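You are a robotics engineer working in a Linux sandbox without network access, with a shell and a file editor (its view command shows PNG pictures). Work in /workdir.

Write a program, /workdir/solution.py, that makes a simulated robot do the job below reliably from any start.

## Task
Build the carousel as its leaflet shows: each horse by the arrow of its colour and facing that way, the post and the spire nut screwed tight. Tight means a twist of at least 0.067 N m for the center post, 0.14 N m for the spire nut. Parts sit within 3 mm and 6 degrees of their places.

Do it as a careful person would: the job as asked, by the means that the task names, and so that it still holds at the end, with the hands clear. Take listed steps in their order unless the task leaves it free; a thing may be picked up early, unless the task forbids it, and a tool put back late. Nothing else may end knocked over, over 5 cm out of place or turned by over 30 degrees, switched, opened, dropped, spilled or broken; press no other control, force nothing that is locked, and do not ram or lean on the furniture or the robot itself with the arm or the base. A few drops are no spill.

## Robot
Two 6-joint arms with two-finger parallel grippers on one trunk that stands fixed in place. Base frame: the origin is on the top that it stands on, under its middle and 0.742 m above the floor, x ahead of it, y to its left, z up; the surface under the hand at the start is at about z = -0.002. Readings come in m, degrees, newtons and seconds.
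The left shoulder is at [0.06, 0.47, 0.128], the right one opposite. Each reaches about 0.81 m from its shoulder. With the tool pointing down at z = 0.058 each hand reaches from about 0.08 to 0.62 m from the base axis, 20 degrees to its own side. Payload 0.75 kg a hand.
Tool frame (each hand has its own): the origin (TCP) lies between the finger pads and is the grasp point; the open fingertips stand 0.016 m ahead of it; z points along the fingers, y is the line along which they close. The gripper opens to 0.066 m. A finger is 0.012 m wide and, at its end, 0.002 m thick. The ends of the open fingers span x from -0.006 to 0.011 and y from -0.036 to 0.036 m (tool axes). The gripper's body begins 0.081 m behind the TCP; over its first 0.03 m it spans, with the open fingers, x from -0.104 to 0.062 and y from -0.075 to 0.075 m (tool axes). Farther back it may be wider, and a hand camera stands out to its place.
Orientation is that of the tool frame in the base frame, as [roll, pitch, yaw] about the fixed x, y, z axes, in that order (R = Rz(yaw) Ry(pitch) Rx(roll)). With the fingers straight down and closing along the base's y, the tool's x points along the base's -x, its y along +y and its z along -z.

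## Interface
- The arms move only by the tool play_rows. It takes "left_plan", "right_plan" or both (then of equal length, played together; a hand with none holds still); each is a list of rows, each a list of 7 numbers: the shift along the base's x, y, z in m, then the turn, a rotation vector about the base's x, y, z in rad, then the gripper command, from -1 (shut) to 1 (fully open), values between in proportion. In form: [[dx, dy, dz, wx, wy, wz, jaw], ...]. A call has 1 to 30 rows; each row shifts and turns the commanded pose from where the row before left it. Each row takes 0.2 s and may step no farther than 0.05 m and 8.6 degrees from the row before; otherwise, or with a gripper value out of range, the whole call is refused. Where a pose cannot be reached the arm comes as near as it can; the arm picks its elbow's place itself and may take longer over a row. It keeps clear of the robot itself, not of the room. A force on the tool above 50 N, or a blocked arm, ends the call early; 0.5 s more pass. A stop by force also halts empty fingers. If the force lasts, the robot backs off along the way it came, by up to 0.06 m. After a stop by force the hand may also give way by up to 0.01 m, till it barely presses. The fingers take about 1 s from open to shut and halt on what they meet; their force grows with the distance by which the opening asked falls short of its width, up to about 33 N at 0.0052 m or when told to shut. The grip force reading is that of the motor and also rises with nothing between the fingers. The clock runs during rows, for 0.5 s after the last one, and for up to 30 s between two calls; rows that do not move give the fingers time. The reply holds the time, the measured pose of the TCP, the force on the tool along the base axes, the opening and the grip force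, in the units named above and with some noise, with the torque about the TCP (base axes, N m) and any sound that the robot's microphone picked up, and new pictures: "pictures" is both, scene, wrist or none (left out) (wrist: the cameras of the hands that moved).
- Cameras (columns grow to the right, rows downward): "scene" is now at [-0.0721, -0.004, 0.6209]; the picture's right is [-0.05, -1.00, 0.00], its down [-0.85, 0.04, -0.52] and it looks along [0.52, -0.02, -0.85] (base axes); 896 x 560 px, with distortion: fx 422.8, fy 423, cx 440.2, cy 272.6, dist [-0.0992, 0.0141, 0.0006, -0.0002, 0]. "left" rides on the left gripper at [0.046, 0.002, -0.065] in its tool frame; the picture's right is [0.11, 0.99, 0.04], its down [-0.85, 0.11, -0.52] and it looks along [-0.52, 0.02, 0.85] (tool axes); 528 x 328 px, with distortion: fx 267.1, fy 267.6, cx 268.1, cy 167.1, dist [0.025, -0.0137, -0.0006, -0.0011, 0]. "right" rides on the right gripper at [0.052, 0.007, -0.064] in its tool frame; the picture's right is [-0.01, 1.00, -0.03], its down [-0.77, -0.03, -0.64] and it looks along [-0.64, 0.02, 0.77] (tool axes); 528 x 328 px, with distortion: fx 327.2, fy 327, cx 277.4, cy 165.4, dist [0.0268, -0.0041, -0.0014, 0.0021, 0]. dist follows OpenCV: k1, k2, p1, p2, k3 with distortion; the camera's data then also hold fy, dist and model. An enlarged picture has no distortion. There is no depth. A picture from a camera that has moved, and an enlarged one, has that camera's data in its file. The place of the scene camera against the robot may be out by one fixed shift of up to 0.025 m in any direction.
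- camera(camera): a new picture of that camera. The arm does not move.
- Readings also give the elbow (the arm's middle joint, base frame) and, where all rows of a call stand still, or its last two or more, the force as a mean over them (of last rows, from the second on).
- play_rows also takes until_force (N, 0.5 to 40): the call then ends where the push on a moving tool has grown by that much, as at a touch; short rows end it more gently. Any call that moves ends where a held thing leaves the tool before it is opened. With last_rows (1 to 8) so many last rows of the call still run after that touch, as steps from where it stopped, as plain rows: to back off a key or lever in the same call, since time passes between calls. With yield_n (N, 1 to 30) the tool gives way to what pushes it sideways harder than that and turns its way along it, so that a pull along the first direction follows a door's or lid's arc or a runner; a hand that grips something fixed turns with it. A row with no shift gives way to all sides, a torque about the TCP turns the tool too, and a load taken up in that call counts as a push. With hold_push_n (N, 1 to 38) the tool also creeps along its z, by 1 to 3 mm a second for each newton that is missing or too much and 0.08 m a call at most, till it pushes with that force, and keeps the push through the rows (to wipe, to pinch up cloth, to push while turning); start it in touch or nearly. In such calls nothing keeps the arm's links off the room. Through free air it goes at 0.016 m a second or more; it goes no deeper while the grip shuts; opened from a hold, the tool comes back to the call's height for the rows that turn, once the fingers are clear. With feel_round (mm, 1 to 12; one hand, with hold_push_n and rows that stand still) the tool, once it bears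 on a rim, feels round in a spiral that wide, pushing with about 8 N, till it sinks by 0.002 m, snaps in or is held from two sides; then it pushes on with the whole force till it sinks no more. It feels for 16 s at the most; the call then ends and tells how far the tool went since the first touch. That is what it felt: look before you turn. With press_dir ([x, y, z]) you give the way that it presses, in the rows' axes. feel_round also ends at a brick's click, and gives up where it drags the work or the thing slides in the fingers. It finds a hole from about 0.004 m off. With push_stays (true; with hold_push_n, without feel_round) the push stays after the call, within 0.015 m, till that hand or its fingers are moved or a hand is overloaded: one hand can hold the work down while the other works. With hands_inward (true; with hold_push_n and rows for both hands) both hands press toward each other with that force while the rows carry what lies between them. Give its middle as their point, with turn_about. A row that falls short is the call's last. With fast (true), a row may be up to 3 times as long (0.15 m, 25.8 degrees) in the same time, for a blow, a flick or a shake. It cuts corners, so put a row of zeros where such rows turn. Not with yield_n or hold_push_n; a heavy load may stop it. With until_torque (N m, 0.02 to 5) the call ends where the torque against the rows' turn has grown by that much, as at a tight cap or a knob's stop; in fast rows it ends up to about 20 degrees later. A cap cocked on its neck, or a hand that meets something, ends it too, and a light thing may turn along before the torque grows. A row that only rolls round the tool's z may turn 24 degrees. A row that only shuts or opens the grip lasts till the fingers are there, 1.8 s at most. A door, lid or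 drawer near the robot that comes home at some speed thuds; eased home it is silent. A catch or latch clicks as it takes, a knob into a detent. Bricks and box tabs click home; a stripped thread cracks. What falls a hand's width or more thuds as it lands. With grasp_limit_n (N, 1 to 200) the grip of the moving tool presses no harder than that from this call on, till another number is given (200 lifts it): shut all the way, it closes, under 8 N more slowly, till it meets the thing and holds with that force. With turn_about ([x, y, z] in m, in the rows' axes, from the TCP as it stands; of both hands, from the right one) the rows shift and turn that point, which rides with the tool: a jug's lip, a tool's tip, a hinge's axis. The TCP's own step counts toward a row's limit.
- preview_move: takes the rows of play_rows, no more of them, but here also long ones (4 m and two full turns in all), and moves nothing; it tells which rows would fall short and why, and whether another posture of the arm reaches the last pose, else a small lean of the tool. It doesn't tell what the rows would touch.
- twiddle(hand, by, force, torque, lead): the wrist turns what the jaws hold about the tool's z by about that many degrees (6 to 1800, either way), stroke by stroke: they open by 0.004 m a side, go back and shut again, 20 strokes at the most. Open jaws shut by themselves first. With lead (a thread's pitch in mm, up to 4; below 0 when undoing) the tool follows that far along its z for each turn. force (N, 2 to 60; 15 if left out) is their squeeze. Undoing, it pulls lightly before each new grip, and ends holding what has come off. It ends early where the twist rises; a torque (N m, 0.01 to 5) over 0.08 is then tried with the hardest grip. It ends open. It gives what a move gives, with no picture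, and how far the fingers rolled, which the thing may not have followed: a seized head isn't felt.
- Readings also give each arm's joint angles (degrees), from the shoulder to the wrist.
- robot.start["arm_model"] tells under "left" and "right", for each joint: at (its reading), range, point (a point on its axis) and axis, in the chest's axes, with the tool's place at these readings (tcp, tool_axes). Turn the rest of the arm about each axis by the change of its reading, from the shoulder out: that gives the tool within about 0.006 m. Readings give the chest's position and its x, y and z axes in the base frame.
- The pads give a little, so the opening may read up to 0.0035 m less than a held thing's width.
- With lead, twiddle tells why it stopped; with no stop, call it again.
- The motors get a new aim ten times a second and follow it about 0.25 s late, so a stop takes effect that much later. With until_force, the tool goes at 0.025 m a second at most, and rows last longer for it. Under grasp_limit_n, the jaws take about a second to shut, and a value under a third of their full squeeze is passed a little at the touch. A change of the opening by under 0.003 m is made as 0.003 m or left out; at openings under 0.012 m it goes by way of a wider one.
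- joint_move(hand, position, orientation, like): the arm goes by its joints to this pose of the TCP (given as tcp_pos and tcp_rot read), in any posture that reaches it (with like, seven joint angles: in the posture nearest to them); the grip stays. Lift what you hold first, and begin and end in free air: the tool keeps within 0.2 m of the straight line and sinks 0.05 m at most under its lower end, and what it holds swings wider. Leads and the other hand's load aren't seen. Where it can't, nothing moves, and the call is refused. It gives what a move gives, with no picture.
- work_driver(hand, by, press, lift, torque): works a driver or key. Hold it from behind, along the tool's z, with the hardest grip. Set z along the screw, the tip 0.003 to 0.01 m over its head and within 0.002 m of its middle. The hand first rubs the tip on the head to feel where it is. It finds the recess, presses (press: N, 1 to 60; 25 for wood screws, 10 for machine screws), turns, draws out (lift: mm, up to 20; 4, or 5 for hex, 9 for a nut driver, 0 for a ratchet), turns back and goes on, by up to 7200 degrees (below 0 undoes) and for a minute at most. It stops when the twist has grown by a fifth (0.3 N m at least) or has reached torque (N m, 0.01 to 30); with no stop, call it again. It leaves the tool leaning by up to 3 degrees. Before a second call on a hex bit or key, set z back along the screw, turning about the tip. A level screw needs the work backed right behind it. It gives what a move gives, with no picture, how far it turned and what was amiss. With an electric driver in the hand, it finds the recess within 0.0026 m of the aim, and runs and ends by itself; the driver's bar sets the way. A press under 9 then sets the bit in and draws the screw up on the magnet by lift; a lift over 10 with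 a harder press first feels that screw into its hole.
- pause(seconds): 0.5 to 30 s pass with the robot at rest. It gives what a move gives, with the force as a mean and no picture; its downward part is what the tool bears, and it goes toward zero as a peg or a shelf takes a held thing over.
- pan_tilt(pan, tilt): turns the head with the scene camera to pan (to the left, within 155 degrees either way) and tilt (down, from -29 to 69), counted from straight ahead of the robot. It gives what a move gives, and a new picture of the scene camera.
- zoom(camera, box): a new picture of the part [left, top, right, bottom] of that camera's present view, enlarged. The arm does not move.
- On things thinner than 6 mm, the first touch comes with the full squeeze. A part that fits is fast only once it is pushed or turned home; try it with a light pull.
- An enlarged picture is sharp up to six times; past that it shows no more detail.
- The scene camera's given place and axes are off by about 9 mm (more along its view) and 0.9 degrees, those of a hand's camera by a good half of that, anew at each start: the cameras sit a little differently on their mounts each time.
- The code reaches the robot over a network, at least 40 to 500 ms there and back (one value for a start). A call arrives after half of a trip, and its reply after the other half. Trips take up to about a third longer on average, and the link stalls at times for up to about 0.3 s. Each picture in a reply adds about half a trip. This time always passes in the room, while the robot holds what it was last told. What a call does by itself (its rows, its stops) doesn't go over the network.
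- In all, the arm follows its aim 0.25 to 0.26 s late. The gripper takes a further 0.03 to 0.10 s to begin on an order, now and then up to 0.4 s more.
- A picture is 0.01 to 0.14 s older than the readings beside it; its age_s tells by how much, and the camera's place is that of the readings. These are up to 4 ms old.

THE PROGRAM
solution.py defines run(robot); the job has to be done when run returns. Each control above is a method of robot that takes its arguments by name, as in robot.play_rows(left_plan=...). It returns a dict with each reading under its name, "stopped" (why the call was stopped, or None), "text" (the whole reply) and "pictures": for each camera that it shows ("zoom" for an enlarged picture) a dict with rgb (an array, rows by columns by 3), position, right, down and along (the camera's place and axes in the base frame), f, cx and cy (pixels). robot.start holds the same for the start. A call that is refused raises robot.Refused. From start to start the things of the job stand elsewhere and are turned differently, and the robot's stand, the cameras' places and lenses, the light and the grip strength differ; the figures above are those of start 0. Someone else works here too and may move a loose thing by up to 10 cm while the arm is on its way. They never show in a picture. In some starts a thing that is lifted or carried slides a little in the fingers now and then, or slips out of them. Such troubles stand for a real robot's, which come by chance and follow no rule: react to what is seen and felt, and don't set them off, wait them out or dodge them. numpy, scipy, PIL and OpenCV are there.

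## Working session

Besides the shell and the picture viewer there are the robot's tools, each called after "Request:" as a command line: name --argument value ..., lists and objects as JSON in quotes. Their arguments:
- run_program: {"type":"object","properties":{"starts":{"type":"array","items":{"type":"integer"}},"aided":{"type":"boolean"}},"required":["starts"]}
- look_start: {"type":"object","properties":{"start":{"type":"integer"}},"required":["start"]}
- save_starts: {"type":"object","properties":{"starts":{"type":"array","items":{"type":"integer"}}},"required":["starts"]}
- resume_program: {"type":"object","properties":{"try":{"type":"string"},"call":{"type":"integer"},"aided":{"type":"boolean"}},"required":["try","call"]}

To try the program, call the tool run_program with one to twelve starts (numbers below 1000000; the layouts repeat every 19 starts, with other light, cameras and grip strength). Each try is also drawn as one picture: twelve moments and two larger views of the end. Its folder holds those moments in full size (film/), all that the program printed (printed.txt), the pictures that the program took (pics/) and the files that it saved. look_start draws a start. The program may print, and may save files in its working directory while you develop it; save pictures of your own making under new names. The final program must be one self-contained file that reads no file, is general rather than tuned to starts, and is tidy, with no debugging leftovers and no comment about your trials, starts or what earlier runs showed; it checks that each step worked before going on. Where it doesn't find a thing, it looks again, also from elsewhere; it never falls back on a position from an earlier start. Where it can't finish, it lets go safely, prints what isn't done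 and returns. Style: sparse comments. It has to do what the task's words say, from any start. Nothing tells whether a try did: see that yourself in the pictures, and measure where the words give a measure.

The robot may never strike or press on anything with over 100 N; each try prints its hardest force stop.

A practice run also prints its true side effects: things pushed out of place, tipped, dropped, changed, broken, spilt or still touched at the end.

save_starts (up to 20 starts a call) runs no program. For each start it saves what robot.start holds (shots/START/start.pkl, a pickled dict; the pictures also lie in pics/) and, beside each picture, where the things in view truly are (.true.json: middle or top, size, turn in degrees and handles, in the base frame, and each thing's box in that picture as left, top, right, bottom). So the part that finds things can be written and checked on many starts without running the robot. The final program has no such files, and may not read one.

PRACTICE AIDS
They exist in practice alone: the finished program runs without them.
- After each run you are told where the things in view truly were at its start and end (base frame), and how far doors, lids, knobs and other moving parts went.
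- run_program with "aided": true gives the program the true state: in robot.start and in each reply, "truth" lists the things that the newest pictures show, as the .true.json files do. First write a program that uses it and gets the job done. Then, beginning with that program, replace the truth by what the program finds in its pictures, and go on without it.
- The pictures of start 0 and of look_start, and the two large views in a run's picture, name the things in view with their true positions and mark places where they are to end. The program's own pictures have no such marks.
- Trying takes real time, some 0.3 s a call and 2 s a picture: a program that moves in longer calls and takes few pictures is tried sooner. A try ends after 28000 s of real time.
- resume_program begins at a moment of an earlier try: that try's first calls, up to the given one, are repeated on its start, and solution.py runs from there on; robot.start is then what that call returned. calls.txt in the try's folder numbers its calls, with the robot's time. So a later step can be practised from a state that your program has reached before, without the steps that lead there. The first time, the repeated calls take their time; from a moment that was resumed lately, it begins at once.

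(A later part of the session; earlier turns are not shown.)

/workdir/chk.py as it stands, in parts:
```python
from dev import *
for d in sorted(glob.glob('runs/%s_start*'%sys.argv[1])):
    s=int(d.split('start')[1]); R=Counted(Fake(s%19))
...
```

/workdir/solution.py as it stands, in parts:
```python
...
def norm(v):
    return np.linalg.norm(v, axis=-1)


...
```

Request:
run_program --starts '[77,85,86,87,88,89,91,92,93,94,76,90]'

```text
start 77: the program ran to its end; ended at 2036 s after 1169 calls; force stops 0; side effects: none; picture: runs/046_start77/film.png
truly, at the start (base frame, m): carousel base middle [0.338, 0.01, 0.035], turned -89.0 degrees; white carousel horse middle [0.092, 0.215, 0.057], turned 29.0 degrees; blue carousel horse middle [0.069, 0.257, 0.057], turned 29.0 degrees; yellow carousel horse middle [0.138, 0.132, 0.057], turned 29.0 degrees; black carousel horse middle [0.161, 0.09, 0.057], turned 34.0 degrees; pink carousel horse middle [0.115, 0.173, 0.057], turned 26.0 degrees; green carousel horse middle [0.185, 0.049, 0.057], turned 29.0 degrees; mirror drum middle [0.382, 0.205, 0.052], turned -72.0 degrees; ceiling disc middle [0.231, -0.216, 0.016], turned -71.0 degrees; striped canopy middle [0.443, -0.319, 0.021], turned 85.0 degrees; canopy collar middle [0.405, -0.179, 0.005], turned -85.0 degrees; center post middle [0.316, 0.181, 0.094], turned -23.0 degrees; spire nut middle [0.474, 0.12, 0.009], turned -89.0 degrees; post holder middle [0.316, 0.181, 0.015], turned -71.0 degrees; horse holder middle [0.125, 0.152, 0.008], turned -61.0 degrees; carousel leaflet middle [0.622, 0.081, 0.141], turned -84.0 degrees
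truly, at the end (base frame, m): carousel base middle [0.328, 0.015, 0.035], turned -96.0 degrees; white carousel horse middle [0.271, -0.008, 0.099], turned -65.0 degrees; blue carousel horse middle [0.316, -0.038, 0.099], turned -3.0 degrees; yellow carousel horse middle [0.364, -0.014, 0.099], turned 55.0 degrees; black carousel horse middle [0.368, 0.04, 0.099], turned 114.0 degrees; green carousel horse middle [0.275, 0.046, 0.099], turned -126.0 degrees; mirror drum middle [0.32, 0.016, 0.113], turned -23.0 degrees; ceiling disc middle [0.32, 0.016, 0.172], turned 87.0 degrees; striped canopy middle [0.32, 0.016, 0.194], turned 26.0 degrees; canopy collar middle [0.32, 0.016, 0.223], turned -174.0 degrees; center post middle [0.32, 0.016, 0.149], turned -1.0 degrees; spire nut middle [0.32, 0.016, 0.249], turned -167.0 degrees; post holder middle [0.315, 0.182, 0.015], turned -71.0 degrees
The post is screwed down; its last stroke took about 0.44 N m.
The nut is screwed down; its last stroke took about 0.36 N m.
The carousel is built.

start 85: the program ran to its end; ended at 1965 s after 1166 calls; force stops 0; side effects: none; picture: runs/046_start85/film.png
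truly, at the start (base frame, m): carousel base middle [0.313, -0.109, 0.032], turned -77.0 degrees; white carousel horse middle [0.211, 0.227, 0.053], turned -20.0 degrees; blue carousel horse middle [0.195, 0.184, 0.053], turned -20.0 degrees; yellow carousel horse middle [0.164, 0.098, 0.053], turned -20.0 degrees; black carousel horse middle [0.148, 0.055, 0.053], turned -21.0 degrees; pink carousel horse middle [0.18, 0.141, 0.053], turned -20.0 degrees; green carousel horse middle [0.227, 0.27, 0.053], turned -20.0 degrees; mirror drum middle [0.372, 0.283, 0.048], turned -40.0 degrees; ceiling disc middle [0.443, -0.381, 0.014], turned -84.0 degrees; striped canopy middle [0.279, -0.284, 0.019], turned 76.0 degrees; canopy collar middle [0.405, -0.225, 0.003], turned 47.0 degrees; center post middle [0.387, 0.079, 0.089], turned -13.0 degrees; spire nut middle [0.46, 0.018, 0.007], turned 20.0 degrees; post holder middle [0.387, 0.079, 0.012], turned -103.0 degrees; horse holder middle [0.186, 0.163, 0.006], turned -110.0 degrees; carousel leaflet middle [0.62, -0.075, 0.13], turned -98.0 degrees
truly, at the end (base frame, m): carousel base middle [0.312, -0.107, 0.032], turned -79.0 degrees; white carousel horse middle [0.266, -0.144, 0.093], turned -49.0 degrees; blue carousel horse middle [0.315, -0.159, 0.093], turned 11.0 degrees; yellow carousel horse middle [0.353, -0.125, 0.093], turned 71.0 degrees; black carousel horse middle [0.343, -0.074, 0.093], turned 129.0 degrees; pink carousel horse middle [0.293, -0.058, 0.093], turned -170.0 degrees; green carousel horse middle [0.255, -0.093, 0.093], turned -109.0 degrees; mirror drum middle [0.304, -0.108, 0.106], turned -164.0 degrees; ceiling disc middle [0.304, -0.108, 0.163], turned -78.0 degrees;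 striped canopy middle [0.304, -0.109, 0.185], turned 68.0 degrees; canopy collar middle [0.304, -0.109, 0.213], turned -133.0 degrees; center post middle [0.304, -0.109, 0.141], turned -163.0 degrees; spire nut middle [0.304, -0.109, 0.237], turned 153.0 degrees
The post is screwed down; its last stroke took about 0.14 N m.
The nut is screwed down; its last stroke took about 0.28 N m.
The carousel is built.

start 86: the program ran to its end; ended at 2345 s after 1227 calls; force stops 0; side effects: none; picture: runs/046_start86/film.png
truly, at the start (base frame, m): carousel base middle [0.277, -0.019, 0.029], turned -91.0 degrees; white carousel horse middle [0.18, 0.231, 0.049], turned -7.0 degrees; blue carousel horse middle [0.197, 0.359, 0.049], turned -7.0 degrees; yellow carousel horse middle [0.175, 0.188, 0.049], turned -7.0 degrees; black carousel horse middle [0.186, 0.274, 0.049], turned -14.0 degrees; pink carousel horse middle [0.192, 0.317, 0.049], turned -7.0 degrees; green carousel horse middle [0.169, 0.146, 0.049], turned -7.0 degrees; mirror drum middle [0.427, 0.409, 0.045], turned -136.0 degrees; ceiling disc middle [0.282, -0.45, 0.012], turned -107.0 degrees; striped canopy middle [0.159, -0.197, 0.017], turned -92.0 degrees; canopy collar middle [0.412, -0.021, 0.002], turned 7.0 degrees; center post middle [0.316, 0.19, 0.083], turned -71.0 degrees; spire nut middle [0.303, -0.129, 0.006], turned 121.0 degrees; post holder middle [0.316, 0.19, 0.01], turned -69.0 degrees; horse holder middle [0.182, 0.253, 0.005], turned -97.0 degrees; carousel leaflet middle [0.584, -0.053, 0.121], turned -93.0 degrees
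truly, at the end (base frame, m): carousel base middle [0.276, -0.015, 0.029], turned -97.0 degrees; white carousel horse middle [0.225, -0.034, 0.087], turned -66.0 degrees; blue carousel horse middle [0.265, -0.062, 0.087], turned -7.0 degrees; yellow carousel horse middle [0.309, -0.042, 0.087], turned 54.0 degrees; black carousel horse middle [0.313, 0.007, 0.087], turned 113.0 degrees; pink carousel horse middle [0.273, 0.035, 0.087], turned 173.0 degrees; green carousel horse middle [0.229, 0.014, 0.087], turned -126.0 degrees; mirror drum middle [0.269, -0.014, 0.099], turned 68.0 degrees; ceiling disc middle [0.269, -0.014, 0.153], turned -171.0 degrees; striped canopy middle [0.268, -0.014, 0.173], turned -147.0 degrees; canopy collar middle [0.269, -0.013, 0.199], turned -175.0 degrees; center post middle [0.269, -0.014, 0.132], turned -164.0 degrees; spire nut middle [0.269, -0.014, 0.222], turned -23.0 degrees; horse holder middle [0.181, 0.251, 0.005], turned -97.0 degrees; post holder middle [0.316, 0.19, 0.011], turned -69.0 degrees
The post is screwed down; its last stroke took about 0.22 N m.
The nut is screwed down; its last stroke took about 0.47 N m.
The carousel is built.

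start 87: the program ran to its end; ended at 1830 s after 1087 calls; force stops 0; side effects: none; picture: runs/046_start87/film.png
truly, at the start (base frame, m): carousel base middle [0.28, -0.094, 0.029], turned -79.0 degrees; white carousel horse middle [0.124, 0.061, 0.052], turned 12.0 degrees; blue carousel horse middle [0.095, 0.204, 0.052], turned 12.0 degrees; yellow carousel horse middle [0.114, 0.109, 0.052], turned 12.0 degrees; black carousel horse middle [0.105, 0.156, 0.052], turned 12.0 degrees; pink carousel horse middle [0.075, 0.299, 0.052], turned 12.0 degrees; green carousel horse middle [0.085, 0.251, 0.052], turned 12.0 degrees; mirror drum middle [0.446, -0.178, 0.047], turned 52.0 degrees; ceiling disc middle [0.302, -0.522, 0.01], turned 113.0 degrees; striped canopy middle [0.236, -0.269, 0.015], turned 66.0 degrees; canopy collar middle [0.48, -0.305, -0.002], turned 140.0 degrees; center post middle [0.404, 0.0, 0.09], turned -179.0 degrees; spire nut middle [0.388, -0.297, 0.003], turned 81.0 degrees; post holder middle [0.404, 0.0, 0.008], turned -66.0 degrees; carousel leaflet middle [0.576, 0.06, 0.131], turned -76.0 degrees; horse holder middle [0.098, 0.18, 0.002], turned -78.0 degrees
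truly, at the end (base frame, m): carousel base middle [0.282, -0.091, 0.029], turned -82.0 degrees; white carousel horse middle [0.231, -0.127, 0.094], turned -52.0 degrees; pink carousel horse middle [0.265, -0.038, 0.094], turned -172.0 degrees; green carousel horse middle [0.222, -0.073, 0.094], turned -112.0 degrees; mirror drum middle [0.274, -0.091, 0.108], turned 91.0 degrees; ceiling disc middle [0.274, -0.092, 0.168], turned 161.0 degrees; striped canopy middle [0.274, -0.092, 0.191], turned 75.0 degrees; canopy collar middle [0.274, -0.092, 0.221], turned 151.0 degrees; center post middle [0.274, -0.092, 0.145], turned -9.0 degrees; spire nut middle [0.274, -0.092, 0.246], turned -158.0 degrees
The post is screwed down; its last stroke took about 0.29 N m.
The nut is screwed down; its last stroke took about 0.35 N m.
The carousel is built.

start 88: the program ran to its end; ended at 1815 s after 1015 calls; force stops 0; side effects: none; picture: runs/046_start88/film.png
truly, at the start (base frame, m): carousel base middle [0.294, -0.13, 0.029], turned -68.0 degrees; white carousel horse middle [0.114, 0.173, 0.051], turned 10.0 degrees; blue carousel horse middle [0.106, 0.219, 0.051], turned 10.0 degrees; yellow carousel horse middle [0.13, 0.081, 0.051], turned 10.0 degrees; black carousel horse middle [0.139, 0.035, 0.051], turned 10.0 degrees; pink carousel horse middle [0.098, 0.265, 0.051], turned 10.0 degrees; green carousel horse middle [0.122, 0.127, 0.051], turned 10.0 degrees; mirror drum middle [0.3, 0.047, 0.046], turned 63.0 degrees; ceiling disc middle [0.314, -0.313, 0.011], turned -82.0 degrees; striped canopy middle [0.486, -0.527, 0.016], turned -10.0 degrees; canopy collar middle [0.505, -0.173, 0.0], turned 13.0 degrees; center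 post middle [0.42, 0.021, 0.088], turned 87.0 degrees; spire nut middle [0.445, -0.113, 0.004], turned -52.0 degrees; post holder middle [0.42, 0.021, 0.009], turned -95.0 degrees
truly, at the end (base frame, m): carousel base middle [0.295, -0.128, 0.029], turned -67.0 degrees; white carousel horse middle [0.257, -0.174, 0.092], turned -37.0 degrees; pink carousel horse middle [0.266, -0.083, 0.092], turned -157.0 degrees; green carousel horse middle [0.235, -0.126, 0.092], turned -97.0 degrees; mirror drum middle [0.287, -0.132, 0.105], turned 46.0 degrees; ceiling disc middle [0.288, -0.131, 0.163], turned 30.0 degrees; striped canopy middle [0.288, -0.131, 0.185], turned 60.0 degrees; canopy collar middle [0.288, -0.131, 0.214], turned 100.0 degrees; spire nut middle [0.288, -0.131, 0.239], turned -92.0 degrees
The post is screwed down; its last stroke took about 0.27 N m.
The nut is screwed down; its last stroke took about 0.35 N m.
The carousel is built.

start 89: the program ran to its end; ended at 2439 s after 1131 calls; force stops 0; side effects: none; picture: runs/046_start89/film.png
truly, at the start (base frame, m): carousel base middle [0.217, -0.116, 0.027], turned -104.0 degrees; white carousel horse middle [0.202, 0.119, 0.049], turned 2.0 degrees; blue carousel horse middle [0.205, 0.025, 0.049], turned 2.0 degrees; yellow carousel horse middle [0.198, 0.213, 0.049], turned 2.0 degrees; black carousel horse middle [0.2, 0.166, 0.049], turned 2.0 degrees; pink carousel horse middle [0.196, 0.26, 0.049], turned -4.0 degrees; green carousel horse middle [0.204, 0.072, 0.049], turned 5.0 degrees; mirror drum middle [0.404, -0.023, 0.044], turned -128.0 degrees; ceiling disc middle [0.29, -0.56, 0.008], turned 158.0 degrees; striped canopy middle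 [0.116, -0.288, 0.013], turned -127.0 degrees; canopy collar middle [0.336, -0.276, -0.003], turned 161.0 degrees; center post middle [0.354, 0.065, 0.085], turned 173.0 degrees; spire nut middle [0.279, -0.248, 0.001], turned 2.0 degrees; post holder middle [0.354, 0.065, 0.006], turned -86.0 degrees; horse holder middle [0.199, 0.142, 0.0], turned -88.0 degrees; carousel leaflet middle [0.582, -0.095, 0.116], turned -96.0 degrees
truly, at the end (base frame, m): carousel base middle [0.216, -0.115, 0.027], turned -106.0 degrees; white carousel horse middle [0.157, -0.127, 0.09], turned -75.0 degrees; green carousel horse middle [0.17, -0.076, 0.09], turned -136.0 degrees; mirror drum middle [0.208, -0.112, 0.103], turned -74.0 degrees; ceiling disc middle [0.208, -0.113, 0.162], turned 156.0 degrees; striped canopy middle [0.208, -0.113, 0.184], turned -115.0 degrees; canopy collar middle [0.208, -0.113, 0.212], turned -69.0 degrees; spire nut middle [0.208, -0.113, 0.237], turned -32.0 degrees
The post is screwed down; its last stroke took about 0.21 N m.
The nut is screwed down; its last stroke took about 0.36 N m.
The carousel is built.

start 91: the program ran to its end; ended at 1889 s after 1085 calls; force stops 0; side effects: none; picture: runs/046_start91/film.png
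truly, at the start (base frame, m): carousel base middle [0.289, -0.132, 0.03], turned -65.0 degrees; white carousel horse middle [0.091, 0.324, 0.052], turned 12.0 degrees; blue carousel horse middle [0.12, 0.186, 0.052], turned 12.0 degrees; yellow carousel horse middle [0.1, 0.278, 0.052], turned 12.0 degrees; black carousel horse middle [0.14, 0.094, 0.052], turned 19.0 degrees; pink carousel horse middle [0.11, 0.232, 0.052], turned 12.0 degrees; green carousel horse middle [0.13, 0.14, 0.052], turned 12.0 degrees; mirror drum middle [0.33, 0.099, 0.047], turned -129.0 degrees; ceiling disc middle [0.187, -0.325, 0.012], turned -175.0 degrees; striped canopy middle [0.218, -0.591, 0.017], turned -57.0 degrees; canopy collar middle [0.342, -0.316, 0.001], turned 80.0 degrees; center post middle [0.253, 0.08, 0.089], turned -56.0 degrees; spire nut middle [0.41, -0.319, 0.005], turned -97.0 degrees
truly, at the end (base frame, m): carousel base middle [0.29, -0.132, 0.03], turned -65.0 degrees; white carousel horse middle [0.253, -0.18, 0.093], turned -34.0 degrees; pink carousel horse middle [0.258, -0.088, 0.093], turned -154.0 degrees; green carousel horse middle [0.229, -0.132, 0.093], turned -95.0 degrees; ceiling disc middle [0.282, -0.135, 0.165], turned 14.0 degrees; striped canopy middle [0.282, -0.135, 0.187], turned 32.0 degrees; canopy collar middle [0.282, -0.135, 0.216], turned 128.0 degrees; spire nut middle [0.282, -0.135, 0.241], turned -133.0 degrees
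The post is screwed down; its last stroke took about 0.30 N m.
Trying again: the collar isn't where it was.
The nut is screwed down; its last stroke took about 0.49 N m.
The carousel is built.

start 92: the program ran to its end; ended at 2084 s after 1179 calls; force stops 0; side effects: none; picture: runs/046_start92/film.png
truly, at the start (base frame, m): carousel base middle [0.177, -0.026, 0.023], turned -90.0 degrees; white carousel horse middle [0.169, 0.14, 0.043], turned 22.0 degrees; blue carousel horse middle [0.089, 0.337, 0.043], turned 21.0 degrees; yellow carousel horse middle [0.121, 0.259, 0.043], turned 22.0 degrees; black carousel horse middle [0.137, 0.219, 0.043], turned 22.0 degrees; pink carousel horse middle [0.105, 0.298, 0.043], turned 22.0 degrees; green carousel horse middle [0.153, 0.18, 0.043], turned 22.0 degrees; mirror drum middle [0.239, 0.283, 0.038], turned 92.0 degrees; ceiling disc middle [0.165, -0.228, 0.006], turned -81.0 degrees; striped canopy middle [0.38, -0.429, 0.01], turned 78.0 degrees; canopy collar middle [0.339, -0.166, -0.004], turned -131.0 degrees; center post middle [0.34, 0.109, 0.076], turned -116.0 degrees; spire nut middle [0.385, -0.083, 0.0], turned 49.0 degrees; post holder middle [0.34, 0.109, 0.004], turned -124.0 degrees; carousel leaflet middle [0.523, 0.141, 0.122], turned -72.0 degrees; horse holder middle [0.128, 0.238, -0.001], turned -68.0 degrees
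truly, at the end (base frame, m): carousel base middle [0.173, -0.026, 0.023], turned -99.0 degrees; white carousel horse middle [0.121, -0.043, 0.08], turned -69.0 degrees; blue carousel horse middle [0.159, -0.073, 0.08], turned -9.0 degrees; yellow carousel horse middle [0.203, -0.054, 0.08], turned 51.0 degrees; black carousel horse middle [0.21, -0.006, 0.08], turned 110.0 degrees; pink carousel horse middle [0.172, 0.023, 0.08], turned 170.0 degrees; green carousel horse middle [0.128, 0.005, 0.08], turned -129.0 degrees; mirror drum middle [0.166, -0.025, 0.092], turned 84.0 degrees; ceiling disc middle [0.166, -0.025, 0.145], turned -138.0 degrees; striped canopy middle [0.166, -0.025, 0.165], turned 82.0 degrees; canopy collar middle [0.166, -0.025, 0.191], turned 2.0 degrees; center post middle [0.166, -0.025, 0.124], turned 11.0 degrees; spire nut middle [0.166, -0.025, 0.213], turned 74.0 degrees
The post is screwed down; its last stroke took about 0.31 N m.
The nut is screwed down; its last stroke took about 0.34 N m.
The carousel is built.

start 93: the program ran to its end; ended at 2130 s after 1044 calls; force stops 0; side effects: none; picture: runs/046_start93/film.png
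truly, at the start (base frame, m): carousel base middle [0.243, 0.037, 0.031], turned -124.0 degrees; white carousel horse middle [0.253, 0.298, 0.051], turned -1.0 degrees; blue carousel horse middle [0.252, 0.255, 0.051], turned -1.0 degrees; yellow carousel horse middle [0.255, 0.384, 0.051], turned -1.0 degrees; black carousel horse middle [0.256, 0.427, 0.051], turned -1.0 degrees; pink carousel horse middle [0.251, 0.212, 0.051], turned -1.0 degrees; green carousel horse middle [0.254, 0.341, 0.051], turned -1.0 degrees; mirror drum middle [0.372, 0.107, 0.047], turned -74.0 degrees; ceiling disc middle [0.215, -0.175, 0.014], turned -103.0 degrees; striped canopy middle [0.231, -0.4, 0.019], turned 177.0 degrees; canopy collar middle [0.366, -0.248, 0.004], turned 135.0 degrees; center post middle [0.343, 0.248, 0.085], turned 110.0 degrees; spire nut middle [0.469, -0.054, 0.008], turned -23.0 degrees; post holder middle [0.343, 0.248, 0.012], turned -90.0 degrees; horse holder middle [0.252, 0.32, 0.007], turned -91.0 degrees; carousel leaflet middle [0.622, 0.088, 0.136], turned -90.0 degrees
truly, at the end (base frame, m): carousel base middle [0.255, 0.032, 0.031], turned -153.0 degrees; white carousel horse middle [0.21, 0.064, 0.089], turned -123.0 degrees; blue carousel horse middle [0.209, 0.015, 0.089], turned -63.0 degrees; yellow carousel horse middle [0.251, -0.01, 0.089], turned -2.0 degrees; black carousel horse middle [0.294, 0.013, 0.089], turned 57.0 degrees; pink carousel horse middle [0.295, 0.062, 0.089], turned 117.0 degrees; green carousel horse middle [0.253, 0.087, 0.089], turned 177.0 degrees; mirror drum middle [0.253, 0.038, 0.101], turned -136.0 degrees; ceiling disc middle [0.252, 0.039, 0.155], turned 126.0 degrees; striped canopy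 middle [0.252, 0.039, 0.175], turned 138.0 degrees; canopy collar middle [0.252, 0.039, 0.201], turned 69.0 degrees; center post middle [0.252, 0.039, 0.134], turned -18.0 degrees; spire nut middle [0.252, 0.039, 0.224], turned -163.0 degrees; horse holder middle [0.252, 0.32, 0.007], turned -91.0 degrees; post holder middle [0.343, 0.248, 0.012], turned -90.0 degrees
The post is screwed down; its last stroke took about 0.26 N m.
The nut is screwed down; its last stroke took about 0.23 N m.
The carousel is built.

start 94: the program ran to its end; ended at 2492 s after 1200 calls; force stops 0; side effects: none; picture: runs/046_start94/film.png
truly, at the start (base frame, m): carousel base middle [0.307, 0.048, 0.026], turned -103.0 degrees; white carousel horse middle [0.192, 0.286, 0.047], turned -16.0 degrees; blue carousel horse middle [0.205, 0.329, 0.047], turned -16.0 degrees; yellow carousel horse middle [0.142, 0.115, 0.047], turned -16.0 degrees; black carousel horse middle [0.154, 0.158, 0.047], turned -16.0 degrees; pink carousel horse middle [0.167, 0.201, 0.047], turned -16.0 degrees; green carousel horse middle [0.18, 0.243, 0.047], turned -16.0 degrees; mirror drum middle [0.354, 0.185, 0.042], turned -141.0 degrees; ceiling disc middle [0.282, -0.128, 0.008], turned -100.0 degrees; striped canopy middle [0.056, -0.274, 0.013], turned -81.0 degrees; canopy collar middle [0.274, -0.317, -0.002], turned 144.0 degrees; center post middle [0.265, 0.22, 0.082], turned -158.0 degrees; spire nut middle [0.464, 0.067, 0.002], turned -6.0 degrees; post holder middle [0.265, 0.22, 0.007], turned -93.0 degrees; horse holder middle [0.172, 0.222, 0.001], turned -106.0 degrees; carousel leaflet middle [0.635, 0.081, 0.12], turned -99.0 degrees
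truly, at the end (base frame, m): carousel base middle [0.308, 0.045, 0.026], turned -103.0 degrees; white carousel horse middle [0.252, 0.031, 0.086], turned -73.0 degrees; blue carousel horse middle [0.29, -0.003, 0.085], turned -14.0 degrees; green carousel horse middle [0.263, 0.081, 0.086], turned -133.0 degrees; ceiling disc middle [0.299, 0.047, 0.154], turned -57.0 degrees; striped canopy middle [0.3, 0.047, 0.175], turned -164.0 degrees; canopy collar middle [0.3, 0.047, 0.202], turned 37.0 degrees; spire nut middle [0.3, 0.047, 0.226], turned 37.0 degrees; post holder middle [0.265, 0.22, 0.007], turned -93.0 degrees; horse holder middle [0.172, 0.223, 0.001], turned -107.0 degrees
The post is screwed down; its last stroke took about 0.32 N m.
The nut is screwed down; its last stroke took about 0.41 N m.
The carousel is built.

start 76: the program ran to its end; ended at 2058 s after 1345 calls; force stops 0; side effects: none; picture: runs/046_start76/film.png
truly, at the start (base frame, m): carousel base middle [0.336, 0.009, 0.034], turned -102.0 degrees; white carousel horse middle [0.153, 0.357, 0.056], turned 9.0 degrees; blue carousel horse middle [0.183, 0.171, 0.056], turned 9.0 degrees; yellow carousel horse middle [0.161, 0.311, 0.056], turned 9.0 degrees; black carousel horse middle [0.19, 0.124, 0.056], turned 9.0 degrees; pink carousel horse middle [0.168, 0.264, 0.056], turned 9.0 degrees; green carousel horse middle [0.175, 0.217, 0.056], turned 9.0 degrees; mirror drum middle [0.35, 0.308, 0.051], turned -136.0 degrees; ceiling disc middle [0.325, -0.194, 0.015], turned -78.0 degrees; striped canopy middle [0.317, -0.417, 0.021], turned 33.0 degrees; canopy collar middle [0.494, -0.195, 0.004], turned 9.0 degrees; center post middle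 [0.289, 0.183, 0.093], turned 150.0 degrees; spire nut middle [0.469, -0.127, 0.009], turned 145.0 degrees; post holder middle [0.289, 0.183, 0.014], turned -92.0 degrees; horse holder middle [0.17, 0.24, 0.008], turned -81.0 degrees; carousel leaflet middle [0.632, -0.068, 0.127], turned -80.0 degrees
truly, at the end (base frame, m): carousel base middle [0.34, 0.007, 0.034], turned -112.0 degrees; white carousel horse middle [0.279, 0.001, 0.097], turned -82.0 degrees; blue carousel horse middle [0.314, -0.04, 0.097], turned -22.0 degrees; yellow carousel horse middle [0.366, -0.031, 0.097], turned 39.0 degrees; black carousel horse middle [0.385, 0.02, 0.097], turned 98.0 degrees; pink carousel horse middle [0.35, 0.061, 0.097], turned 158.0 degrees; green carousel horse middle [0.298, 0.052, 0.097], turned -142.0 degrees; mirror drum middle [0.333, 0.01, 0.111], turned -99.0 degrees; ceiling disc middle [0.332, 0.011, 0.17], turned 175.0 degrees; striped canopy middle [0.333, 0.01, 0.192], turned 10.0 degrees; canopy collar middle [0.332, 0.011, 0.22], turned -64.0 degrees; center post middle [0.332, 0.011, 0.147], turned -99.0 degrees; spire nut middle [0.332, 0.011, 0.246], turned 52.0 degrees; horse holder middle [0.17, 0.24, 0.008], turned -81.0 degrees; post holder middle [0.289, 0.184, 0.014], turned -92.0 degrees
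The post is screwed down; its last stroke took about 0.16 N m.
The nut is screwed down; its last stroke took about 0.26 N m.
The carousel is built.

start 90: the program ran to its end; ended at 1942 s after 1031 calls; force stops 0; side effects: none; picture: runs/046_start90/film.png
truly, at the start (base frame, m): carousel base middle [0.174, -0.08, 0.028], turned 77.0 degrees; white carousel horse middle [0.237, -0.252, 0.049], turned 175.0 degrees; blue carousel horse middle [0.229, -0.341, 0.049], turned 175.0 degrees; yellow carousel horse middle [0.233, -0.296, 0.049], turned 177.0 degrees; black carousel horse middle [0.222, -0.43, 0.049], turned 175.0 degrees; pink carousel horse middle [0.218, -0.475, 0.049], turned 175.0 degrees; green carousel horse middle [0.226, -0.386, 0.049], turned 173.0 degrees; mirror drum middle [0.093, -0.223, 0.044], turned -112.0 degrees; ceiling disc middle [0.236, 0.145, 0.01], turned 78.0 degrees; striped canopy middle [0.402, 0.333, 0.015], turned 33.0 degrees; canopy collar middle [0.102, 0.212, -0.001], turned -102.0 degrees; center post middle [0.005, -0.136, 0.084], turned 48.0 degrees; spire nut middle [0.076, 0.066, 0.004], turned 6.0 degrees; horse holder middle [0.229, -0.363, 0.002], turned 85.0 degrees; post holder middle [0.005, -0.136, 0.008], turned 68.0 degrees
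truly, at the end (base frame, m): carousel base middle [0.173, -0.076, 0.028], turned 75.0 degrees; white carousel horse middle [0.229, -0.064, 0.088], turned 105.0 degrees; blue carousel horse middle [0.193, -0.028, 0.088], turned 165.0 degrees; yellow carousel horse middle [0.144, -0.042, 0.088], turned -135.0 degrees; black carousel horse middle [0.132, -0.092, 0.088], turned -75.0 degrees; green carousel horse middle [0.217, -0.113, 0.088], turned 45.0 degrees; mirror drum middle [0.181, -0.077, 0.101], turned -129.0 degrees; ceiling disc middle [0.18, -0.077, 0.157], turned 129.0 degrees; striped canopy middle [0.18, -0.077, 0.178], turned 23.0 degrees; canopy collar middle [0.181, -0.077, 0.205], turned -47.0 degrees; center post middle [0.18, -0.078, 0.135], turned -33.0 degrees; spire nut middle [0.18, -0.078, 0.229], turned -102.0 degrees; horse holder middle [0.228, -0.364, 0.002], turned 85.0 degrees
The post is screwed down; its last stroke took about 0.21 N m.
The nut is screwed down; its last stroke took about 0.37 N m.
The carousel is built.
```

```bash
cd /workdir; ls runs/046_start77 runs/046_start77/film; ls runs/046_start77/pics | tail -4; python3 -c "
from PIL import Image;import glob
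for f in ['runs/046_start77/film.png']+sorted(glob.glob('runs/046_start77/film/*'))[-3:]: print(f,Image.open(f).size)"; cat mont.py; df -h . | tail -1
```

```text
runs/046_start77:
calls.txt
film
film.png
pics
printed.txt
solution.py

runs/046_start77/film:
00_0s.png
01_69s.png
02_132s.png
03_284s.png
04_550s.png
05_767s.png
06_890s.png
07_1121s.png
08_1346s.png
09_1657s.png
10_1841s.png
11_2036s.png
994_zoom.json
994_zoom.png
995_zoom.json
995_zoom.png
runs/046_start77/film.png (1280, 1000)
runs/046_start77/film/09_1657s.png (640, 400)
runs/046_start77/film/10_1841s.png (640, 400)
runs/046_start77/film/11_2036s.png (640, 400)
import sys,cv2,numpy as np
out,cols,w=sys.argv[1],int(sys.argv[2]),int(sys.argv[3])
ims=[]
for f in sys.argv[4:]:
    i=cv2.imread(f); h=int(w*0.625)
    s=min(w/i.shape[1],h/i.shape[0])
    j=cv2.resize(i,None,fx=s,fy=s,interpolation=cv2.INTER_AREA if s<1 else cv2.INTER_CUBIC)
    c=np.zeros((h,w,3),np.uint8); c[:j.shape[0],:j.shape[1]]=j[:h,:w]
    cv2.putText(c,f.split('/')[-1][:-4],(3,14),0,0.5,(0,255,255),1)
    ims.append(c)
while len(ims)%cols: ims.append(ims[0]*0)
cv2.imwrite(out,np.vstack([np.hstack(ims[i:i+cols]) for i in range(0,len(ims),cols)]))
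/dev/vda        252G   26G   56G  33% /
```

View /workdir/runs/046_start89/film.png

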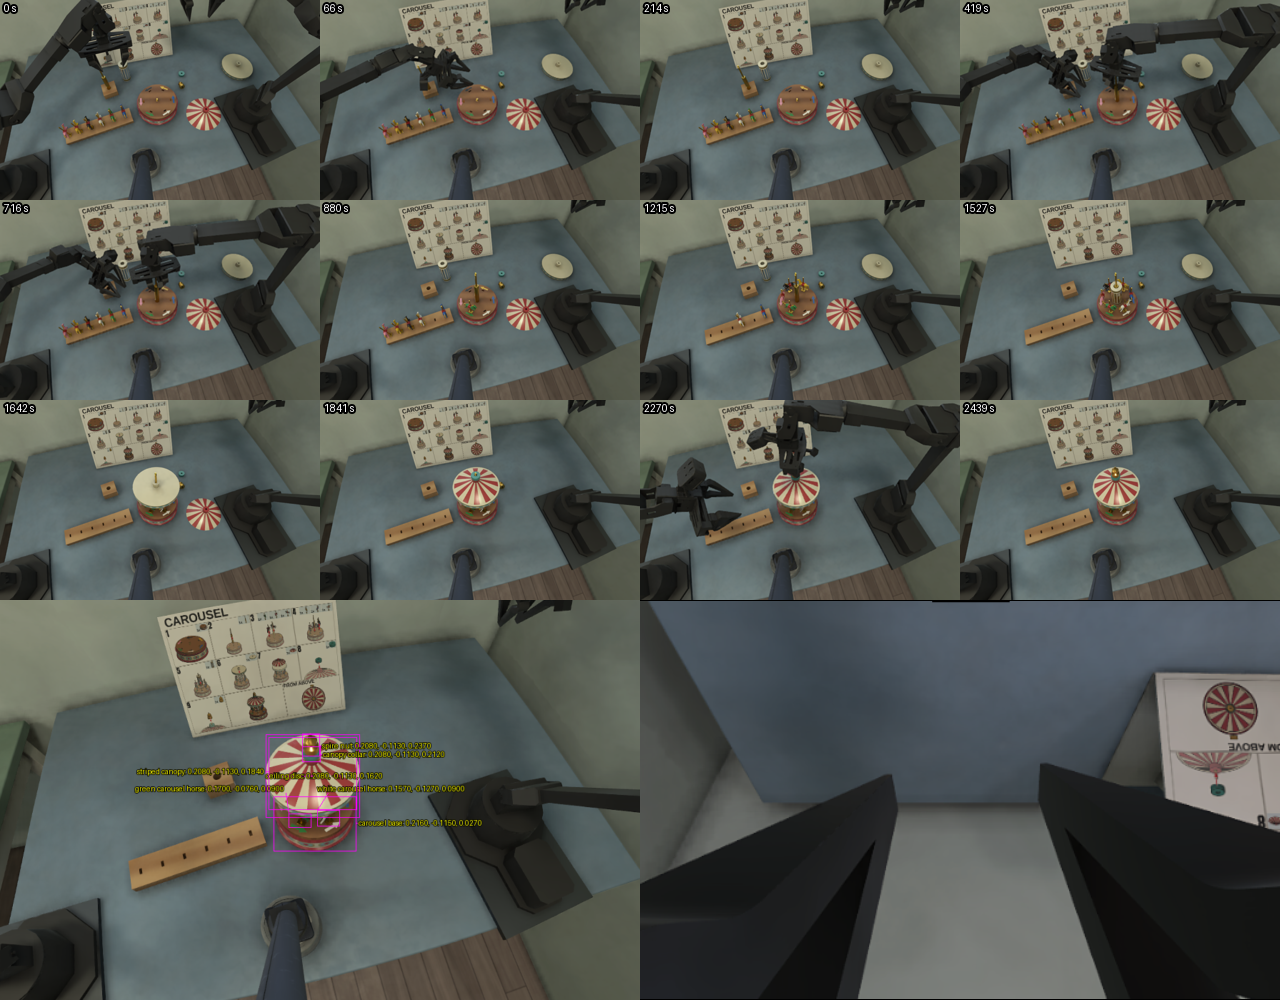

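```bash
cd /workdir && cat > ends.py <<'EOF'
import sys,glob,json,cv2,numpy as np
# ends.py RUN: v/a.png = ends, v/b.png = platform with six horses
E=[];H=[]
for d in sorted(glob.glob('runs/%s_start*'%sys.argv[1])):
    e=cv2.imread(sorted(glob.glob(d+'/film/*'))[-1]); e=cv2.resize(e,(480,300),interpolation=cv2.INTER_AREA); cv2.putText(e,d.split('_')[1],(3,14),0,.5,(0,255,255)); E.append(e)
    P=sorted(glob.glob(d+'/pics/*.png'),key=lambda f:int(f.split('/')[-1].split('_')[0]))
    Zs=[b for a,b in zip(P,P[1:]) if a.endswith('scene.png') and b.endswith('zoom.png')]
    def cream(f):
        i=cv2.imread(f); h,w=i.shape[:2]; c=i[int(h*.05):int(h*.5),w//2-h//10:w//2+h//10].astype(float); return i
    print(d,[z.split('/')[-1].split('_')[0] for z in Zs[-13:]])
    row=[]
    for z in Zs[-13:]:
        i=cv2.imread(z); h,w=i.shape[:2]; i=cv2.resize(i[:,w//2-h//2:w//2+h//2],(100,100),interpolation=cv2.INTER_AREA); cv2.putText(i,z.split('/')[-1].split('_')[0],(1,10),0,.4,(0,255,255)); row.append(i)
    H.append(np.hstack(row))
while len(E)%3: E.append(E[0]*0)
cv2.imwrite('v/a.png',np.vstack([np.hstack(E[i:i+3]) for i in range(0,len(E),3)])); cv2.imwrite('v/b.png',np.vstack(H))
EOF
python3 ends.py 046
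```

```text
runs/046_start76 ['476', '521', '588', '635', '677', '726', '776', '785', '787', '835', '881', '923', '1400']
runs/046_start77 ['404', '447', '492', '543', '613', '658', '706', '715', '717', '765', '809', '847', '1219']
runs/046_start85 ['474', '522', '569', '616', '659', '713', '767', '775', '777', '821', '863', '900', '1215']
runs/046_start86 ['548', '600', '642', '687', '727', '781', '826', '834', '836', '880', '920', '965', '1281']
runs/046_start87 ['413', '462', '506', '549', '606', '646', '693', '701', '703', '744', '788', '828', '1135']
runs/046_start88 ['372', '414', '462', '508', '567', '614', '660', '668', '670', '713', '753', '790', '1062']
runs/046_start89 ['450', '499', '549', '607', '650', '692', '741', '750', '752', '790', '840', '880', '1187']
runs/046_start90 ['371', '413', '461', '518', '566', '607', '650', '660', '662', '712', '754', '797', '1084']
runs/046_start91 ['464', '526', '575', '617', '661', '708', '717', '719', '760', '804', '816', '854', '1136']
runs/046_start92 ['426', '489', '533', '588', '650', '708', '756', '764', '766', '807', '846', '884', '1231']
runs/046_start93 ['375', '416', '457', '502', '546', '589', '631', '639', '641', '690', '737', '777', '1096']
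runs/046_start94 ['451', '491', '545', '590', '633', '713', '759', '766', '768', '807', '849', '897', '1260']
```

View /workdir/v/a.png

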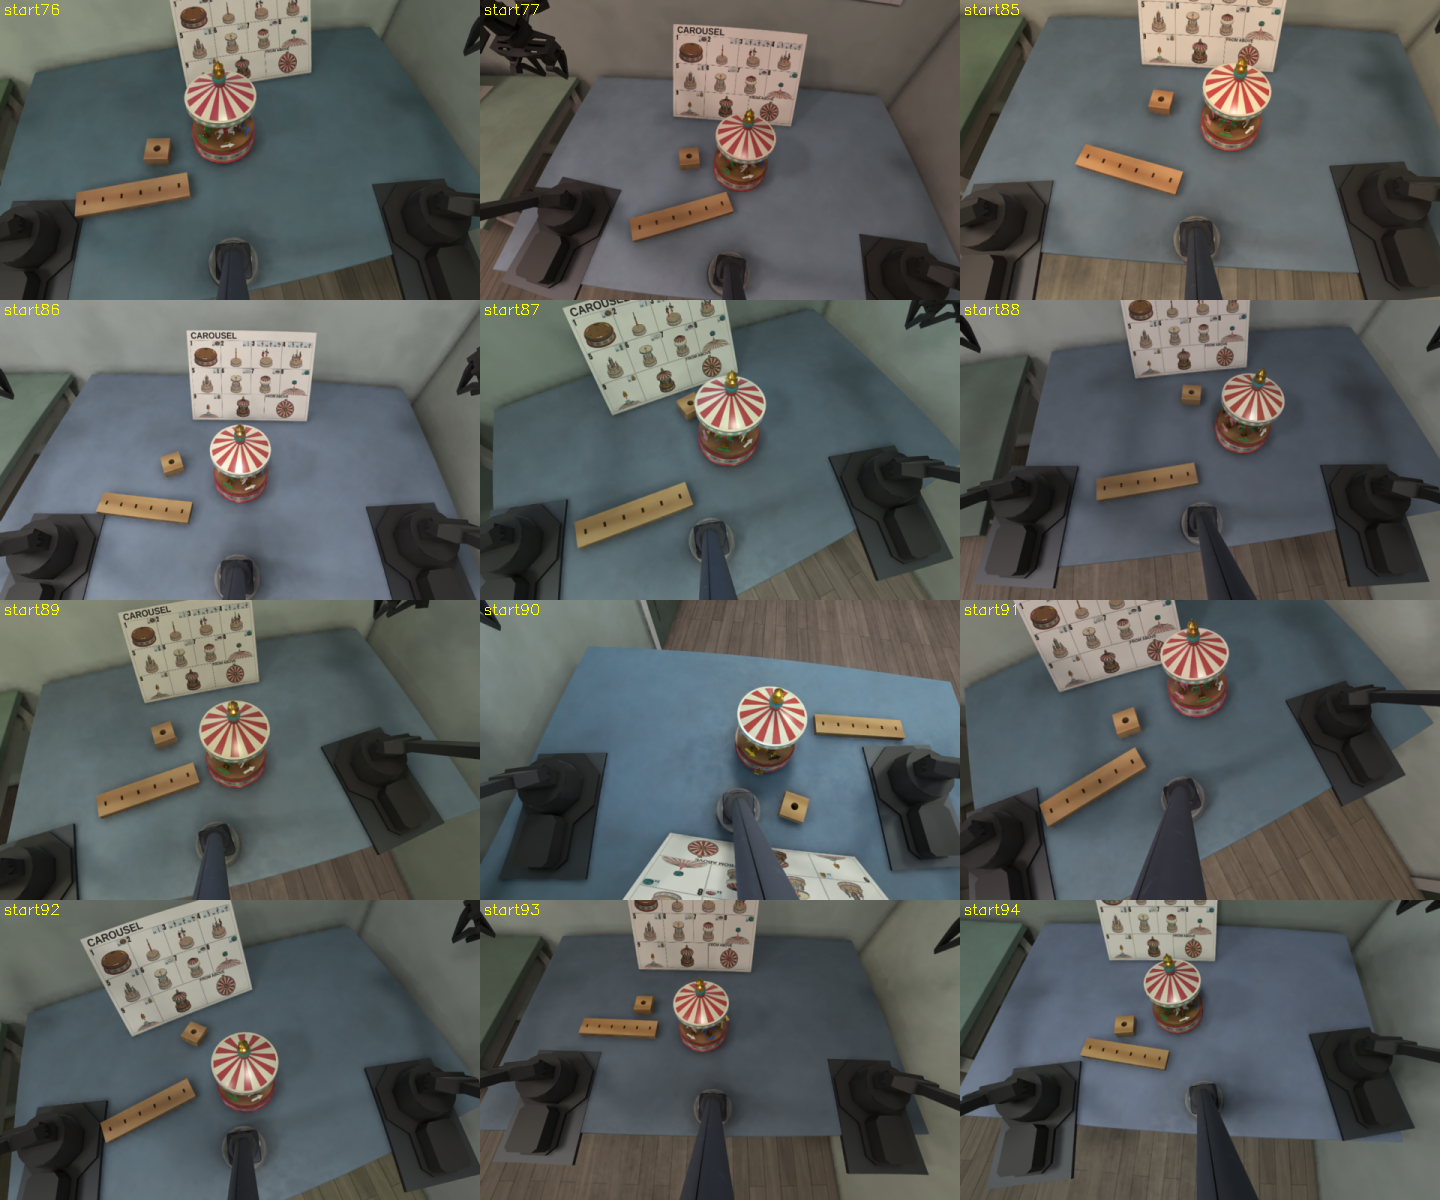

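View /workdir/v/b.png

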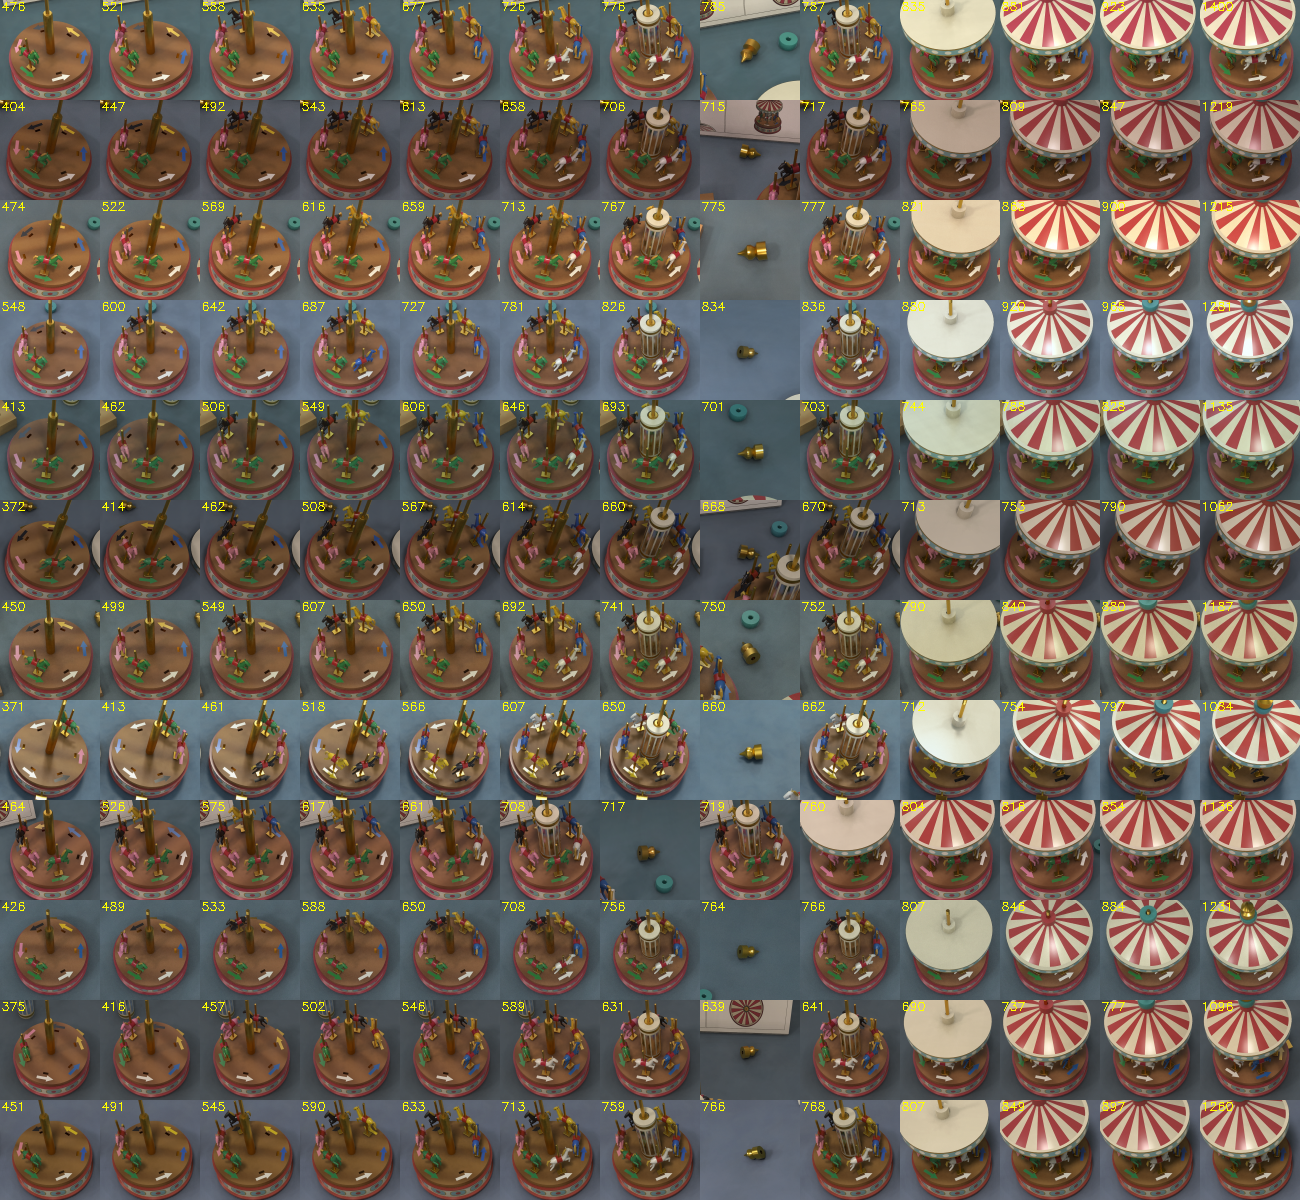

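```bash
cd /workdir && python3 - <<'EOF'
import cv2,numpy as np
L=[(77,658),(87,646),(88,614),(89,692),(90,607),(91,661),(94,713),(86,781)]
I=[]
for s,n in L:
    i=cv2.imread(f'runs/046_start{s}/pics/{n}_zoom.png'); h,w=i.shape[:2]; i=i[:,w//2-h//2:w//2+h//2]
    i=cv2.resize(i,(400,400),interpolation=cv2.INTER_AREA); i=np.clip(i*(115/i.mean()),0,255).astype(np.uint8); cv2.putText(i,str(s),(3,14),0,.5,(0,255,255)); I.append(i)
cv2.imwrite('v/a.png',np.vstack([np.hstack(I[:4]),np.hstack(I[4:])]))
# base yaw, axis xy, horses {colour:(x,y,z,yaw)}, z of base, disc, canopy, collar, nut ; start z of drum, collar
D={77:(-96,(320,16),dict(w=(271,-8,99,-65),b=(316,-38,99,-3),y=(364,-14,99,55),k=(368,40,99,114),g=(275,46,99,-126)),(35,172,194,223,249)),
85:(-79,(304,-108.5),dict(w=(266,-144,93,-49),b=(315,-159,93,11),y=(353,-125,93,71),k=(343,-74,93,129),p=(293,-58,93,-170),g=(255,-93,93,-109)),(32,163,185,213,237)),
86:(-97,(269,-14),dict(w=(225,-34,87,-66),b=(265,-62,87,-7),y=(309,-42,87,54),k=(313,7,87,113),p=(273,35,87,173),g=(229,14,87,-126)),(29,153,173,199,222)),
87:(-82,(274,-92),dict(w=(231,-127,94,-52),p=(265,-38,94,-172),g=(222,-73,94,-112)),(29,168,191,221,246)),
88:(-67,(288,-131),dict(w=(257,-174,92,-37),p=(266,-83,92,-157),g=(235,-126,92,-97)),(29,163,185,214,239)),
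89:(-106,(208,-113),dict(w=(157,-127,90,-75),g=(170,-76,90,-136)),(27,162,184,212,237)),
91:(-65,(282,-135),dict(w=(253,-180,93,-34),p=(258,-88,93,-154),g=(229,-132,93,-95)),(30,165,187,216,241)),
92:(-99,(166,-25),dict(w=(121,-43,80,-69),b=(159,-73,80,-9),y=(203,-54,80,51),k=(210,-6,80,110),p=(172,23,80,170),g=(128,5,80,-129)),(23,145,165,191,213)),
93:(-153,(252,39),dict(w=(210,64,89,-123),b=(209,15,89,-63),y=(251,-10,89,-2),k=(294,13,89,57),p=(295,62,89,117),g=(253,87,89,177)),(31,155,175,201,224)),
94:(-103,(300,47),dict(w=(252,31,86,-73),b=(290,-3,85,-14),g=(263,81,86,-133)),(26,154,175,202,226)),
76:(-112,(332,11),dict(w=(279,1,97,-82),b=(314,-40,97,-22),y=(366,-31,97,39),k=(385,20,97,98),p=(350,61,97,158),g=(298,52,97,-142)),(34,170,192,220,246)),
90:(75,(180,-78),dict(w=(229,-64,88,105),b=(193,-28,88,165),y=(144,-42,88,-135),k=(132,-92,88,-75),g=(217,-113,88,45)),(28,157,178,205,229))}
for s,(yaw,c,H,z) in D.items():
    k=(z[1]-z[0])/131.9; ang=[];pos=[]
    for n,(x,y,h,a) in H.items():
        want=yaw+30+60*'wbykpg'.index(n); ang.append(abs((a-want+180)%360-180)); t=np.radians(want)
        p=np.array(c)+k*(52*np.array([np.sin(t),-np.cos(t)])+1.5*np.array([np.cos(t),np.sin(t)])); pos.append(np.linalg.norm([x-p[0],y-p[1],h-z[0]-61.6*k]))
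    print(s,'horses: max %.1f mm, %d deg;'%(max(pos),max(ang)),'canopy, collar, nut over base / size:',((np.array(z[2:])-z[0])/k).round(1))
EOF
cmp solution.py runs/046_start77/solution.py && echo same; grep -n "#" solution.py | grep -v -- "-----"
```

```text
77 horses: max 0.9 mm, 3 deg; canopy, collar, nut over base / size: [153.1 181.  206. ]
85 horses: max 1.2 mm, 2 deg; canopy, collar, nut over base / size: [154.1 182.2 206.4]
86 horses: max 0.9 mm, 1 deg; canopy, collar, nut over base / size: [153.2 180.8 205.3]
87 horses: max 0.8 mm, 0 deg; canopy, collar, nut over base / size: [153.7 182.2 205.9]
88 horses: max 0.6 mm, 0 deg; canopy, collar, nut over base / size: [153.6 182.1 206.7]
89 horses: max 0.5 mm, 1 deg; canopy, collar, nut over base / size: [153.4 180.8 205.2]
91 horses: max 0.6 mm, 1 deg; canopy, collar, nut over base / size: [153.4 181.7 206.2]
92 horses: max 1.3 mm, 1 deg; canopy, collar, nut over base / size: [153.5 181.6 205.4]
93 horses: max 0.9 mm, 1 deg; canopy, collar, nut over base / size: [153.2 180.8 205.3]
94 horses: max 1.1 mm, 1 deg; canopy, collar, nut over base / size: [153.5 181.4 206.1]
76 horses: max 1.1 mm, 1 deg; canopy, collar, nut over base / size: [153.2 180.4 205.6]
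90 horses: max 1.5 mm, 0 deg; canopy, collar, nut over base / size: [153.4 181.  205.5]
same
198:    slack = np.eye(3) * (.05 * MM) ** 2  # covariance of the camera's place
259:# Against the table, in logarithms: red over green, blue over green, and brightness.
305:        if points is not None:  # finer detail, such as threads, isn't in the shapes
615:        self.errors = np.zeros((3, 6))  # of the camera's mount, of the joints' zeros, and their sag
684:                step, to = 0 * step, at  # too short to be played, so it goes into the next row
724:            way = np.sign(b - a) * needed * np.clip(1 - shaken / slack, 0, 1)  # the jitter helps a slow joint along
904:        return min(gap, .1 * max(80 * DEG - q[4], 165 * DEG - abs(q[5])))  # the hand's bracket by the forearm
1071:        self.sunk = 0.  # how far it must be lifted to come free
1072:        self.headed = []  # where it may have ended up after it was taken
1770:        built += stood([can(86, -59, 115)], bench.things["base"].T, Shape.mm) if ahead else []  # it may creep till then
2079:            idle = np.median(twists[:3]) if len(twists) > 2 else .04  # the hand feels some twist on a loose part, too
2127:THREADS = {"post": (4.4, 1.25 * MM, .067), "nut": (7.1, MM, .14)}  # where it starts, its pitch and the torque
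```

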